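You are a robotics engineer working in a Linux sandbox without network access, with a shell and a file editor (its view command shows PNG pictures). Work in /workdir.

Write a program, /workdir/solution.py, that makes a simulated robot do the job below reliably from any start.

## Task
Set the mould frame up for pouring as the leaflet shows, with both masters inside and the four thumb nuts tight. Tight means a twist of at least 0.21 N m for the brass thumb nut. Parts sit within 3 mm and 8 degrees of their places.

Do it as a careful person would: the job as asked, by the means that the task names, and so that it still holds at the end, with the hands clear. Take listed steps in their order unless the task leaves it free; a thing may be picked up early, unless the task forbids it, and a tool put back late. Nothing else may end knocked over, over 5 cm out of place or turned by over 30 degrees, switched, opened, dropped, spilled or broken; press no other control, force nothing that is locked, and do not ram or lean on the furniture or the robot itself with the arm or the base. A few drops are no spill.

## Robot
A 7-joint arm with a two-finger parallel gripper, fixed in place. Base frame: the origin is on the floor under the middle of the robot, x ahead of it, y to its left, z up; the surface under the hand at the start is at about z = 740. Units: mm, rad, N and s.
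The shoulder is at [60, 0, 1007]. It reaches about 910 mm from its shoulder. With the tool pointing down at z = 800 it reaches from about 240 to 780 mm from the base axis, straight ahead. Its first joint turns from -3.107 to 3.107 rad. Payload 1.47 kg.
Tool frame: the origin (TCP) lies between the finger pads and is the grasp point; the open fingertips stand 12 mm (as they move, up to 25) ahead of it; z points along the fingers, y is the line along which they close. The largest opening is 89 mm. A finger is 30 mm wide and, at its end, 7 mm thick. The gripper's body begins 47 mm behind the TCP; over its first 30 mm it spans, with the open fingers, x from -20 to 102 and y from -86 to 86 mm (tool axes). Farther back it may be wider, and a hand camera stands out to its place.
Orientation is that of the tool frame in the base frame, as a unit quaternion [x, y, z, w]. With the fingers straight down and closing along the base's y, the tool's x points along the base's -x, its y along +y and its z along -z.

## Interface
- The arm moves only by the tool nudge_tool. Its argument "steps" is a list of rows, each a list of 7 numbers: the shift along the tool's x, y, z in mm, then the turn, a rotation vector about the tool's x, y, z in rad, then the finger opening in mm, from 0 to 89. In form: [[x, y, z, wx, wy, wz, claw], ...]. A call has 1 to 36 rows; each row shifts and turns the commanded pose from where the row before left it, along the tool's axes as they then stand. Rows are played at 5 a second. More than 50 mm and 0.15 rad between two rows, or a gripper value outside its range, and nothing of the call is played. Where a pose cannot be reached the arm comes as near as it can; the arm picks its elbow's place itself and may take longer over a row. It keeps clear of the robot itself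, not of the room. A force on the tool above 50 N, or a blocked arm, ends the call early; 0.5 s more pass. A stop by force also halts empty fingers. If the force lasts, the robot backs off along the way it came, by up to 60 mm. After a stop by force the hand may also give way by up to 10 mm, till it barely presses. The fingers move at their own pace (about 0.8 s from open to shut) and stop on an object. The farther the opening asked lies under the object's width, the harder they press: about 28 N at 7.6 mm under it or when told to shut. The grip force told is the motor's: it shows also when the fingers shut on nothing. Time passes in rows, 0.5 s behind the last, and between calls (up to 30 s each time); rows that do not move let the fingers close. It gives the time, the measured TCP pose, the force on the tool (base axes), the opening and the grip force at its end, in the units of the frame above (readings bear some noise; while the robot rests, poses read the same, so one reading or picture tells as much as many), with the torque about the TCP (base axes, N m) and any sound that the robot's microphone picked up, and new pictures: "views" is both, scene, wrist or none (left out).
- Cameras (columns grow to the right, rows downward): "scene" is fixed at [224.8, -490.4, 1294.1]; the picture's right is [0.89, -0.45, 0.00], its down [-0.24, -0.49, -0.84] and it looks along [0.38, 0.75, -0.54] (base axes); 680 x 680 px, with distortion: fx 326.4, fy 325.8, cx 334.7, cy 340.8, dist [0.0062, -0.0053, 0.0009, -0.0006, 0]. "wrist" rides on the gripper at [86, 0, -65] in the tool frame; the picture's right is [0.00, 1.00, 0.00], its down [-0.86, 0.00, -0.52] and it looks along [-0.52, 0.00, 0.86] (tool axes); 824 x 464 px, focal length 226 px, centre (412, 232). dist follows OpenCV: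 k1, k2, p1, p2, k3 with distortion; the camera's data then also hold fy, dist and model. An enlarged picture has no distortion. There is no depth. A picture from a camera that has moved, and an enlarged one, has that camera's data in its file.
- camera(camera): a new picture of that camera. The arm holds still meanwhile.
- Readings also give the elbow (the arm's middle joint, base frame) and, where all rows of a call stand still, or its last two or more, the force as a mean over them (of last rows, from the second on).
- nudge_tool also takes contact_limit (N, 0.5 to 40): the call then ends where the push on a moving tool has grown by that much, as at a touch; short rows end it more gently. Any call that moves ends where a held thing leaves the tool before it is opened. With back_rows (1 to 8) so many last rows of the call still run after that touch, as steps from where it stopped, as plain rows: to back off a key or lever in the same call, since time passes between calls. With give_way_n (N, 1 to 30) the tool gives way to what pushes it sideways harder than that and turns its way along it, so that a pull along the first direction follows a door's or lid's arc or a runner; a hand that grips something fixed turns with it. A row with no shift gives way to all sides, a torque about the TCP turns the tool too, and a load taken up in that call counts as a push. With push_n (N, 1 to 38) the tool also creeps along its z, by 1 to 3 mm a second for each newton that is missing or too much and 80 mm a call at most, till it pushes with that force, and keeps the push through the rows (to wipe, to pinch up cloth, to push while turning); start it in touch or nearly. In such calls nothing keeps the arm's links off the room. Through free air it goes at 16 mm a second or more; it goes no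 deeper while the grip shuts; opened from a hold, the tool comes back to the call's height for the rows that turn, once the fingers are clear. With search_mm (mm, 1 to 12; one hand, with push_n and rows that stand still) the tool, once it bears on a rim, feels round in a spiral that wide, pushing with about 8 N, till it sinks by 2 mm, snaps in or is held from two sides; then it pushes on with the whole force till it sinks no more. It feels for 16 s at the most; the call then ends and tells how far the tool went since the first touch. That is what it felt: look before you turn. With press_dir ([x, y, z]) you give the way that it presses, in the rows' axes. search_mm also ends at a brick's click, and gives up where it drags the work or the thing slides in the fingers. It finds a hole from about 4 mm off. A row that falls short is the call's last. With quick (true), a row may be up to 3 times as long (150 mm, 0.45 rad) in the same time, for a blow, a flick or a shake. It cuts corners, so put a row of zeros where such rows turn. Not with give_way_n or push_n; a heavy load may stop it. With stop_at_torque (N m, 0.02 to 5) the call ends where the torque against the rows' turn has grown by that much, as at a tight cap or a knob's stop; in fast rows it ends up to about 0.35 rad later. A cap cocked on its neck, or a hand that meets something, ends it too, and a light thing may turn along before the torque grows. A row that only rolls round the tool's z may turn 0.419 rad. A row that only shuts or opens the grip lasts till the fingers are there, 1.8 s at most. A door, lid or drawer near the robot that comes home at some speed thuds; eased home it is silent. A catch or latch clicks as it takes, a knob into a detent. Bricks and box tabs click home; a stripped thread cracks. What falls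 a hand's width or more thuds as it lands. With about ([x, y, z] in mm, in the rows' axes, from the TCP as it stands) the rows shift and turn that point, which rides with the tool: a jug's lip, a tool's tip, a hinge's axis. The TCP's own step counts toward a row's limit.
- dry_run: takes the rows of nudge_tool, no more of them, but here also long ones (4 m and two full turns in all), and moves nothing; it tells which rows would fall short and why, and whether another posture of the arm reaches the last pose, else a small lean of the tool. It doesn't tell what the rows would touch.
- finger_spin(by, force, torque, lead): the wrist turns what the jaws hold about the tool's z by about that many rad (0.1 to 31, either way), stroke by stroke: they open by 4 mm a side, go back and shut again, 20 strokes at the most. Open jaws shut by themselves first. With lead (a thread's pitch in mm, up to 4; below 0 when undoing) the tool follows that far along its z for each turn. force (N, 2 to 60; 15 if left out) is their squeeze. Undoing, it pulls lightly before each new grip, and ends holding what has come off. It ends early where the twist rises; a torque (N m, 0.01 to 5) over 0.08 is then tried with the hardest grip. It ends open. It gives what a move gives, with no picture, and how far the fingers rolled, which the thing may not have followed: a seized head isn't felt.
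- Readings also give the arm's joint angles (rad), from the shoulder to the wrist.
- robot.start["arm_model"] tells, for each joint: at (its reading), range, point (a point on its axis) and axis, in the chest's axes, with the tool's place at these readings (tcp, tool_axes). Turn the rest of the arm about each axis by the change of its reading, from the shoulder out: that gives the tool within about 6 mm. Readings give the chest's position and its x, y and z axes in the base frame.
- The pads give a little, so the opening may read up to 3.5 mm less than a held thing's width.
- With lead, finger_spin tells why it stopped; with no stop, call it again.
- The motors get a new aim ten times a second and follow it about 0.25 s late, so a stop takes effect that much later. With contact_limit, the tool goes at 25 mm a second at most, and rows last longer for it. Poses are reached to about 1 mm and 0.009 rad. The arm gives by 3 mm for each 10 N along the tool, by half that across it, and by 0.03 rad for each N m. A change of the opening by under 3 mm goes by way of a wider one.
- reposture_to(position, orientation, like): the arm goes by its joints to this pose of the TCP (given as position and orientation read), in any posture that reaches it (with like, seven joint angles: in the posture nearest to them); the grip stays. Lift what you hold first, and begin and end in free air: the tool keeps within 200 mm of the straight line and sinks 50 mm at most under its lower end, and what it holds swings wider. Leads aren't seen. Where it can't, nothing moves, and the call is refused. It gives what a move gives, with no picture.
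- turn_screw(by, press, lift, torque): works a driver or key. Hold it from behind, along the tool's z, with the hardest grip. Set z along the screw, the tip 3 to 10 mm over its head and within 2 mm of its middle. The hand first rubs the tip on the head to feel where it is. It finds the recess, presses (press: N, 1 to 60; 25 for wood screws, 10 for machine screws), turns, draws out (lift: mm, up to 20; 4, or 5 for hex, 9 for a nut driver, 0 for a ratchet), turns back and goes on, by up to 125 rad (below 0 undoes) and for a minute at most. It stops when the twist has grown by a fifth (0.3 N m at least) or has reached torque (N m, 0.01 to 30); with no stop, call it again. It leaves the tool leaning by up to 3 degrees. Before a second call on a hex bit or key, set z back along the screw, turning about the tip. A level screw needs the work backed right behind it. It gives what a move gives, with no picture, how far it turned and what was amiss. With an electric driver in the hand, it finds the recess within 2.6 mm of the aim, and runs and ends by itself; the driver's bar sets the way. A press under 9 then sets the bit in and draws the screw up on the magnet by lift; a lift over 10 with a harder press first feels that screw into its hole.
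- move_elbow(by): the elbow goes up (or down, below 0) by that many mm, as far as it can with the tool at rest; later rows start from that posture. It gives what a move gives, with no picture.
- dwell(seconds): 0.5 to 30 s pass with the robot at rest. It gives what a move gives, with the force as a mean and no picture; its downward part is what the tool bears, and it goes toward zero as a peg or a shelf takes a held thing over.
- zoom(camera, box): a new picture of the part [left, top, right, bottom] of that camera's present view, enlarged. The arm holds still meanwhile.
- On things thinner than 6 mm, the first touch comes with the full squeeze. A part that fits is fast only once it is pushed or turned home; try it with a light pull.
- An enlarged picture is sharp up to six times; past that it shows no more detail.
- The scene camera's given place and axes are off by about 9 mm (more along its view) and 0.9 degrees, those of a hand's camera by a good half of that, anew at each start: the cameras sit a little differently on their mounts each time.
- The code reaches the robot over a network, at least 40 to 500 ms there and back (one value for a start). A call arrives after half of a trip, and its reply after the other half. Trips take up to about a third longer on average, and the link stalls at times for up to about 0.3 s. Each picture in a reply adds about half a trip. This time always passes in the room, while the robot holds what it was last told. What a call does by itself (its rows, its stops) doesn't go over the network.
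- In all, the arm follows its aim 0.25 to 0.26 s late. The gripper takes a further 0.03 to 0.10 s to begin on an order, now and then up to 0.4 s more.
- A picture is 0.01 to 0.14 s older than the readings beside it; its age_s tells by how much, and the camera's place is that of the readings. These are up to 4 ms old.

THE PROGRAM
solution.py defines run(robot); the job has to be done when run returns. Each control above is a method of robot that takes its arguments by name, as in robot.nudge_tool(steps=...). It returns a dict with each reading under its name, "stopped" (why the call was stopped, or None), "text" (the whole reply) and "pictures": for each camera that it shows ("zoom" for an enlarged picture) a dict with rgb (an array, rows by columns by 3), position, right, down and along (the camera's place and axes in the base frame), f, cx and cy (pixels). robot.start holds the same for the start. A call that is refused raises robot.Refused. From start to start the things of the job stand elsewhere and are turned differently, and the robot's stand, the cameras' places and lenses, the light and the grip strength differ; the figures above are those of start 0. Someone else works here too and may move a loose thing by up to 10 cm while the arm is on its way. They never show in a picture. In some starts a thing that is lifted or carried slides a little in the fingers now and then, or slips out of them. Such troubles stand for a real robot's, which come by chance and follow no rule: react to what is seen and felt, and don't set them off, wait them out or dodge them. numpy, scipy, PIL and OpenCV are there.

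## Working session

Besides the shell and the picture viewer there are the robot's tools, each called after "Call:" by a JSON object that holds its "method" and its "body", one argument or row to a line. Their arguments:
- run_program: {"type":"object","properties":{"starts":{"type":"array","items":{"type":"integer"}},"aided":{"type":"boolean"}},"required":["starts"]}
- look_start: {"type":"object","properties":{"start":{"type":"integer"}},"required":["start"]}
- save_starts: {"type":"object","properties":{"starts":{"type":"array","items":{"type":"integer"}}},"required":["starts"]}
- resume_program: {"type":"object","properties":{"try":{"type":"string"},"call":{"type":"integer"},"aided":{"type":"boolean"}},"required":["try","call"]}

Start 0 reads:
t: 0.0
position: [332.0, 130.2, 1010.1]
orientation: [0.001, 1.0, -0.001, 0.0]
force: [0.1, -0.3, -0.1]
torque: [0.0, -0.02, 0.01]
grip_width: 88.9
grasp_force: 0.0
joint angles: [0.99, -0.679, -0.422, 2.452, -0.271, 1.333, -2.423]
elbow: [-2.1, -137.4, 1260.4]
chest position: [0.0, 0.0, 1007.0]
chest axes: [[1.0, -0.0002, 0.0], [0.0002, 1.0, 0.0], [0.0, 0.0, 1.0]]
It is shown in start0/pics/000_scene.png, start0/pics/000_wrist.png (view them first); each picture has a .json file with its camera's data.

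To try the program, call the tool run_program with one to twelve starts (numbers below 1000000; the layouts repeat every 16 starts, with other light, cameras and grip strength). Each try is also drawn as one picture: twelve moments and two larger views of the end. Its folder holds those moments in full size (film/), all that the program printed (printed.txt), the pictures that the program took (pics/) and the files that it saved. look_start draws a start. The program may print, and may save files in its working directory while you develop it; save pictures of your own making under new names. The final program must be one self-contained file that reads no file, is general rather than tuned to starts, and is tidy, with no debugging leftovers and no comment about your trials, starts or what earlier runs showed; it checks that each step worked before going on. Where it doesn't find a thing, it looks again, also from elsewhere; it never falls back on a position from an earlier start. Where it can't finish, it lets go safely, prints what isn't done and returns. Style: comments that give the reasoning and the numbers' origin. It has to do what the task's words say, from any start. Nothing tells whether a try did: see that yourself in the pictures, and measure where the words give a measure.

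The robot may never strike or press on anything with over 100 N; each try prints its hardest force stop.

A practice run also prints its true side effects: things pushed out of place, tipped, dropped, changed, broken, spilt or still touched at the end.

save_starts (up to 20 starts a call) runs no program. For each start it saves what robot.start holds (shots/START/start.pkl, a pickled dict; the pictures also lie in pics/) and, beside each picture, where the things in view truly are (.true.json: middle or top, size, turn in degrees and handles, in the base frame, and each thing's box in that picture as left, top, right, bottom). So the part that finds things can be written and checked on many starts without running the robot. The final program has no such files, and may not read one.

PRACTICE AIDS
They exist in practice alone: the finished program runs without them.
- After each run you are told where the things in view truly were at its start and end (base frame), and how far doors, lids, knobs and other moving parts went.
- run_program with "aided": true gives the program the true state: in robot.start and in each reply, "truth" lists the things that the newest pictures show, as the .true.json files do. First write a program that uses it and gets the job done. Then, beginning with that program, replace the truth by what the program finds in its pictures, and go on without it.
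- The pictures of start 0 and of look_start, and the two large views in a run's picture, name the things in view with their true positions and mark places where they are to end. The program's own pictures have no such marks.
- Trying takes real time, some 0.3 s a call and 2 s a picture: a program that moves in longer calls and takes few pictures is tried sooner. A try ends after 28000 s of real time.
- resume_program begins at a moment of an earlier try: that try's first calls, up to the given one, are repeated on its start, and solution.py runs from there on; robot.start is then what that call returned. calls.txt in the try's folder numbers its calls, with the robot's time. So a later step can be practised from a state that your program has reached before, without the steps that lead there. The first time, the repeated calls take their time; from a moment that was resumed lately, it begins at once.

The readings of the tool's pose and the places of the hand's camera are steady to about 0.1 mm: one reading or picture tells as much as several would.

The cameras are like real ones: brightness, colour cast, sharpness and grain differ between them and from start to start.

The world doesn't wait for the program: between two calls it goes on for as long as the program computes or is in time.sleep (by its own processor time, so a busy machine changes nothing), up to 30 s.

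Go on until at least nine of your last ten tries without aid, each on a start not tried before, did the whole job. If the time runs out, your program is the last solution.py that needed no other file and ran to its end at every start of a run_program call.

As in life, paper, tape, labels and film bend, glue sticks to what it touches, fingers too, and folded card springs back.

```bash
cd /workdir; ls -laR . | head -50; cat start0/pics/*.json; nproc; free -g
```

```text
.:
total 16
drwxr-xr-x  4 agent agent 4096 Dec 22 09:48 .
drwxr-xr-x 22 root  root  4096 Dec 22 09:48 ..
drwxr-xr-x  2 agent agent 4096 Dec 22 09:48 pics
drwxr-xr-x  3 agent agent 4096 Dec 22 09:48 start0

./pics:
total 8
drwxr-xr-x 2 agent agent 4096 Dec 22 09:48 .
drwxr-xr-x 4 agent agent 4096 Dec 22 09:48 ..

./start0:
total 12
drwxr-xr-x 3 agent agent 4096 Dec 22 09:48 .
drwxr-xr-x 4 agent agent 4096 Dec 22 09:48 ..
drwxr-xr-x 2 agent agent 4096 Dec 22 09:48 pics

./start0/pics:
total 1068
drwxr-xr-x 2 agent agent   4096 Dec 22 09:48 .
drwxr-xr-x 3 agent agent   4096 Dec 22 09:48 ..
-rw-r--r-- 1 agent agent    275 Jan  1  1970 000_scene.json
-rw-r--r-- 1 agent agent 547735 Jan  1  1970 000_scene.png
-rw-r--r-- 1 agent agent    190 Jan  1  1970 000_wrist.json
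-rw-r--r-- 1 agent agent 526888 Jan  1  1970 000_wrist.png
{"position": [224.8, -490.4, 1294.1], "right": [0.8945, -0.447, 0.0], "down": [-0.2427, -0.4856, -0.8398], "along": [0.3754, 0.7513, -0.5428], "f": 326.4, "cx": 334.7, "cy": 340.8, "fy": 325.8, "dist": [0.0062, -0.0053, 0.0009, -0.0006, 0], "model": "radial", "age_s": 0.088}{"position": [245.1, 131.1, 1074.4], "right": [0.0016, 1.0, 0.0001], "down": [0.856, -0.0014, 0.517], "along": [0.517, -0.0008, -0.856], "f": 225.6, "cx": 412.0, "cy": 232.0, "age_s": 0.072}2
               total        used        free      shared  buff/cache   available
Mem:               3           0           3           0           0           3
Swap:              0           0           0
```

View /workdir/start0/pics/000_scene.png

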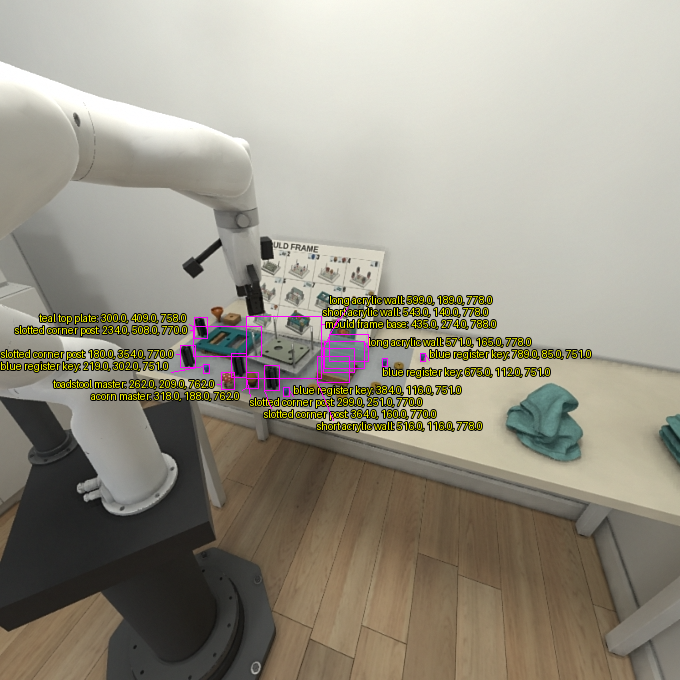

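View /workdir/start0/pics/000_wrist.png

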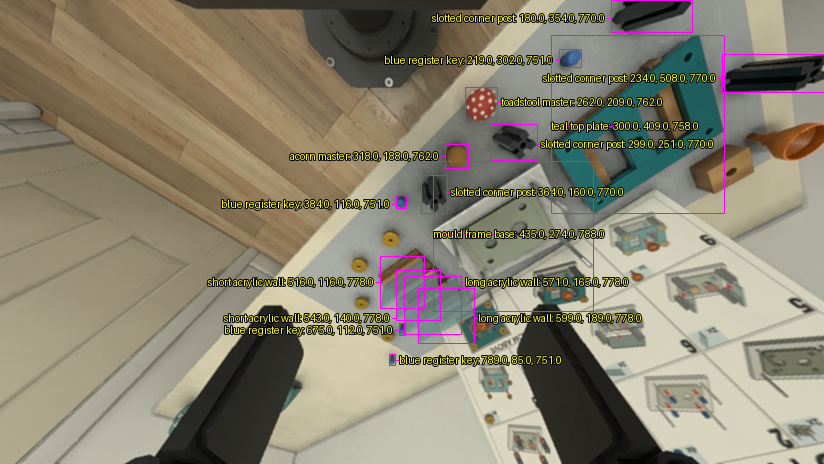

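Call:
{"method": "save_starts", "body": {
  "starts": [0,1,2,3,4,5,6,7,8,9,10,11,12,13,14,15]
}}

```text
shots/0: start.pkl, pics/000_scene.true.json, pics/000_wrist.true.json
shots/1: start.pkl, pics/000_scene.true.json, pics/000_wrist.true.json
shots/2: start.pkl, pics/000_scene.true.json, pics/000_wrist.true.json
shots/3: start.pkl, pics/000_scene.true.json, pics/000_wrist.true.json
shots/4: start.pkl, pics/000_scene.true.json, pics/000_wrist.true.json
shots/5: start.pkl, pics/000_scene.true.json, pics/000_wrist.true.json
shots/6: start.pkl, pics/000_scene.true.json, pics/000_wrist.true.json
shots/7: start.pkl, pics/000_scene.true.json, pics/000_wrist.true.json
shots/8: start.pkl, pics/000_scene.true.json, pics/000_wrist.true.json
shots/9: start.pkl, pics/000_scene.true.json, pics/000_wrist.true.json
shots/10: start.pkl, pics/000_scene.true.json, pics/000_wrist.true.json
shots/11: start.pkl, pics/000_scene.true.json, pics/000_wrist.true.json
shots/12: start.pkl, pics/000_scene.true.json, pics/000_wrist.true.json
shots/13: start.pkl, pics/000_scene.true.json, pics/000_wrist.true.json
shots/14: start.pkl, pics/000_scene.true.json, pics/000_wrist.true.json
shots/15: start.pkl, pics/000_scene.true.json, pics/000_wrist.true.json
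```

```bash
cd /workdir; ls -R shots | head -30; cat shots/0/pics/*wrist*.true.json; python3 -c "
import pickle
d=pickle.load(open('shots/0/start.pkl','rb'))
for k,v in d.items():
    if k!='pictures': print(k,v)
for k,v in d['pictures'].items(): print(k,{a:b for a,b in v.items() if a!='rgb'})
"; python3 -c "import cv2,scipy,numpy,sys;print(cv2.__version__,scipy.__version__,numpy.__version__,sys.version)"; pip list 2>/dev/null
```

```text
shots:
0
1
10
11
12
13
14
15
2
3
4
5
6
7
8
9

shots/0:
pics
start.pkl

shots/0/pics:
000_scene.json
000_scene.png
000_scene.true.json
000_wrist.json
000_wrist.png
000_wrist.true.json

{"time_s": 0.0, "things": [{"name": "mould frame base", "centre": [435.0, 274.0, 788.0], "size": [170.0, 140.0, 97.0], "yaw": -53.0, "tilt": 0, "foot_top_z": [740.0, 837.0], "box": [433, 161, 593, 311]}, {"name": "toadstool master", "centre": [262.0, 209.0, 762.0], "size": [33.0, 33.0, 45.0], "yaw": -45.0, "tilt": 0, "foot_top_z": [740.0, 785.0], "box": [465, 87, 497, 123]}, {"name": "acorn master", "centre": [318.0, 188.0, 762.0], "size": [28.0, 28.0, 44.0], "yaw": 17.0, "tilt": 0, "foot_top_z": [740.0, 784.0], "box": [445, 144, 468, 168]}, {"name": "blue register key", "centre": [219.0, 302.0, 751.0], "size": [14.0, 14.0, 22.0], "yaw": -161.0, "tilt": 0, "foot_top_z": [740.0, 762.0], "box": [559, 49, 581, 67]}, {"name": "blue register key", "centre": [789.0, 85.0, 751.0], "size": [14.0, 14.0, 22.0], "yaw": 173.0, "tilt": 0, "foot_top_z": [740.0, 762.0], "box": [389, 354, 395, 365]}, {"name": "blue register key", "centre": [384.0, 116.0, 751.0], "size": [14.0, 14.0, 22.0], "yaw": -151.0, "tilt": 0, "foot_top_z": [740.0, 762.0], "box": [396, 195, 406, 208]}, {"name": "blue register key", "centre": [675.0, 112.0, 751.0], "size": [14.0, 14.0, 22.0], "yaw":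 -26.0, "tilt": 0, "foot_top_z": [740.0, 762.0], "box": [399, 323, 405, 335]}, {"name": "slotted corner post", "centre": [299.0, 251.0, 770.0], "size": [22.0, 22.0, 60.0], "yaw": 47.0, "tilt": 0, "foot_top_z": [740.0, 800.0], "box": [491, 124, 537, 160]}, {"name": "slotted corner post", "centre": [180.0, 354.0, 770.0], "size": [22.0, 22.0, 60.0], "yaw": 156.0, "tilt": 0, "foot_top_z": [740.0, 800.0], "box": [611, 0, 692, 32]}, {"name": "slotted corner post", "centre": [234.0, 508.0, 770.0], "size": [22.0, 22.0, 60.0], "yaw": 26.0, "tilt": 0, "foot_top_z": [740.0, 800.0], "box": [722, 54, 824, 92]}, {"name": "slotted corner post", "centre": [364.0, 160.0, 770.0], "size": [22.0, 22.0, 60.0], "yaw": 47.0, "tilt": 0, "foot_top_z": [740.0, 800.0], "box": [421, 175, 447, 213]}, {"name": "short acrylic wall", "centre": [516.0, 116.0, 778.0], "size": [88.0, 5.0, 59.0], "yaw": -49.0, "tilt": 0, "foot_top_z": [748.0, 807.0], "box": [380, 256, 424, 308]}, {"name": "short acrylic wall", "centre": [543.0, 140.0, 778.0], "size": [88.0, 5.0, 59.0], "yaw": -49.0, "tilt": 0, "foot_top_z": [748.0, 807.0], "box": [396, 270, 440, 320]}, {"name": "long acrylic wall", "centre": [571.0, 165.0, 778.0], "size": [118.0, 5.0, 59.0], "yaw": -49.0, "tilt": 0, "foot_top_z": [748.0, 807.0], "box": [404, 276, 461, 334]}, {"name": "long acrylic wall", "centre": [599.0, 189.0, 778.0], "size": [118.0, 5.0, 59.0], "yaw": -49.0, "tilt": 0, "foot_top_z": [748.0, 807.0], "box": [418, 288, 474, 343]}, {"name": "teal top plate", "centre": [300.0, 409.0, 758.0], "size": [156.0, 126.0, 8.0], "yaw": -45.0, "tilt": 0, "foot_top_z": [754.0, 762.0], "box": [551, 35, 724, 213]}]}stopped None
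text t: 0.0
position: [332.0, 130.2, 1010.1]
orientation: [0.001, 1.0, -0.001, 0.0]
force: [0.1, -0.3, -0.1]
torque: [0.0, -0.02, 0.01]
grip_width: 88.9
grasp_force: 0.0
joint angles: [0.99, -0.679, -0.422, 2.452, -0.271, 1.333, -2.423]
elbow: [-2.1, -137.4, 1260.4]
chest position: [0.0, 0.0, 1007.0]
chest axes: [[1.0, -0.0002, 0.0], [0.0002, 1.0, 0.0], [0.0, 0.0, 1.0]]
t 0.0
position [332.0, 130.2, 1010.1]
orientation [0.001, 1.0, -0.001, 0.0]
force [0.1, -0.3, -0.1]
torque [0.0, -0.02, 0.01]
grip_width 88.9
grasp_force 0.0
joint angles [0.99, -0.679, -0.422, 2.452, -0.271, 1.333, -2.423]
elbow [-2.1, -137.4, 1260.4]
chest position [0.0, 0.0, 1007.0]
chest axes [[1.0, -0.0002, 0.0], [0.0002, 1.0, 0.0], [0.0, 0.0, 1.0]]
arm_model {'at': [0.9896, -0.67981, -0.42202, 2.45236, -0.26983, 1.33343, -2.42199], 'range': [[-3.05433, 3.05433], [-2.02458, 2.05949], [-3.05433, 3.05433], [-0.05236, 3.15905], [-3.05433, 3.05433], [-1.65806, 3.10669], [-3.05433, 3.05433]], 'point': [[60.0, 0.0, 0.0], [60.0, 0.0, 0.0], [-41.1, -153.9, 227.9], [-2.7, -134.6, 258.0], [274.7, 80.6, 249.9], [274.7, 80.6, 249.9], [332.0, 130.5, 152.9]], 'axis': [[0.0, 0.0, 1.0], [-0.8358, 0.549, 0.0], [-0.3451, -0.5254, 0.7777], [-0.5876, 0.7671, 0.2575], [0.7318, 0.6396, -0.2355], [-0.6584, 0.7527, -0.0016], [0.0008, -0.0014, -1.0]], 'slides': [False, False, False, False, False, False, False], 'tcp': [332.1, 130.3, 3.1], 'tool_axes': [[-1.0, 0.0009, -0.0008], [0.0009, 1.0, -0.0014], [0.0008, -0.0014, -1.0]]}
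scene {'position': array([ 224.8, -490.4, 1294.1]), 'right': array([ 0.8945, -0.447 ,  0.    ]), 'down': array([-0.2427, -0.4856, -0.8398]), 'along': array([ 0.3754,  0.7513, -0.5428]), 'f': 326.4, 'cx': 334.7, 'cy': 340.8, 'fy': 325.8, 'dist': array([ 0.0062, -0.0053,  0.0009, -0.0006,  0.    ]), 'model': 'radial', 'age_s': 0.088}
wrist {'position': array([ 245.1,  131.1, 1074.4]), 'right': array([1.6e-03, 1.0e+00, 1.0e-04]), 'down': array([ 0.856 , -0.0014,  0.517 ]), 'along': array([ 5.17e-01, -8.00e-04, -8.56e-01]), 'f': 225.6, 'cx': 412.0, 'cy': 232.0, 'age_s': 0.072}
4.12.0 1.16.1 2.3.5 3.13.15 (main, Aug  5 2026, 12:25:43) [GCC 15.3.0]
```

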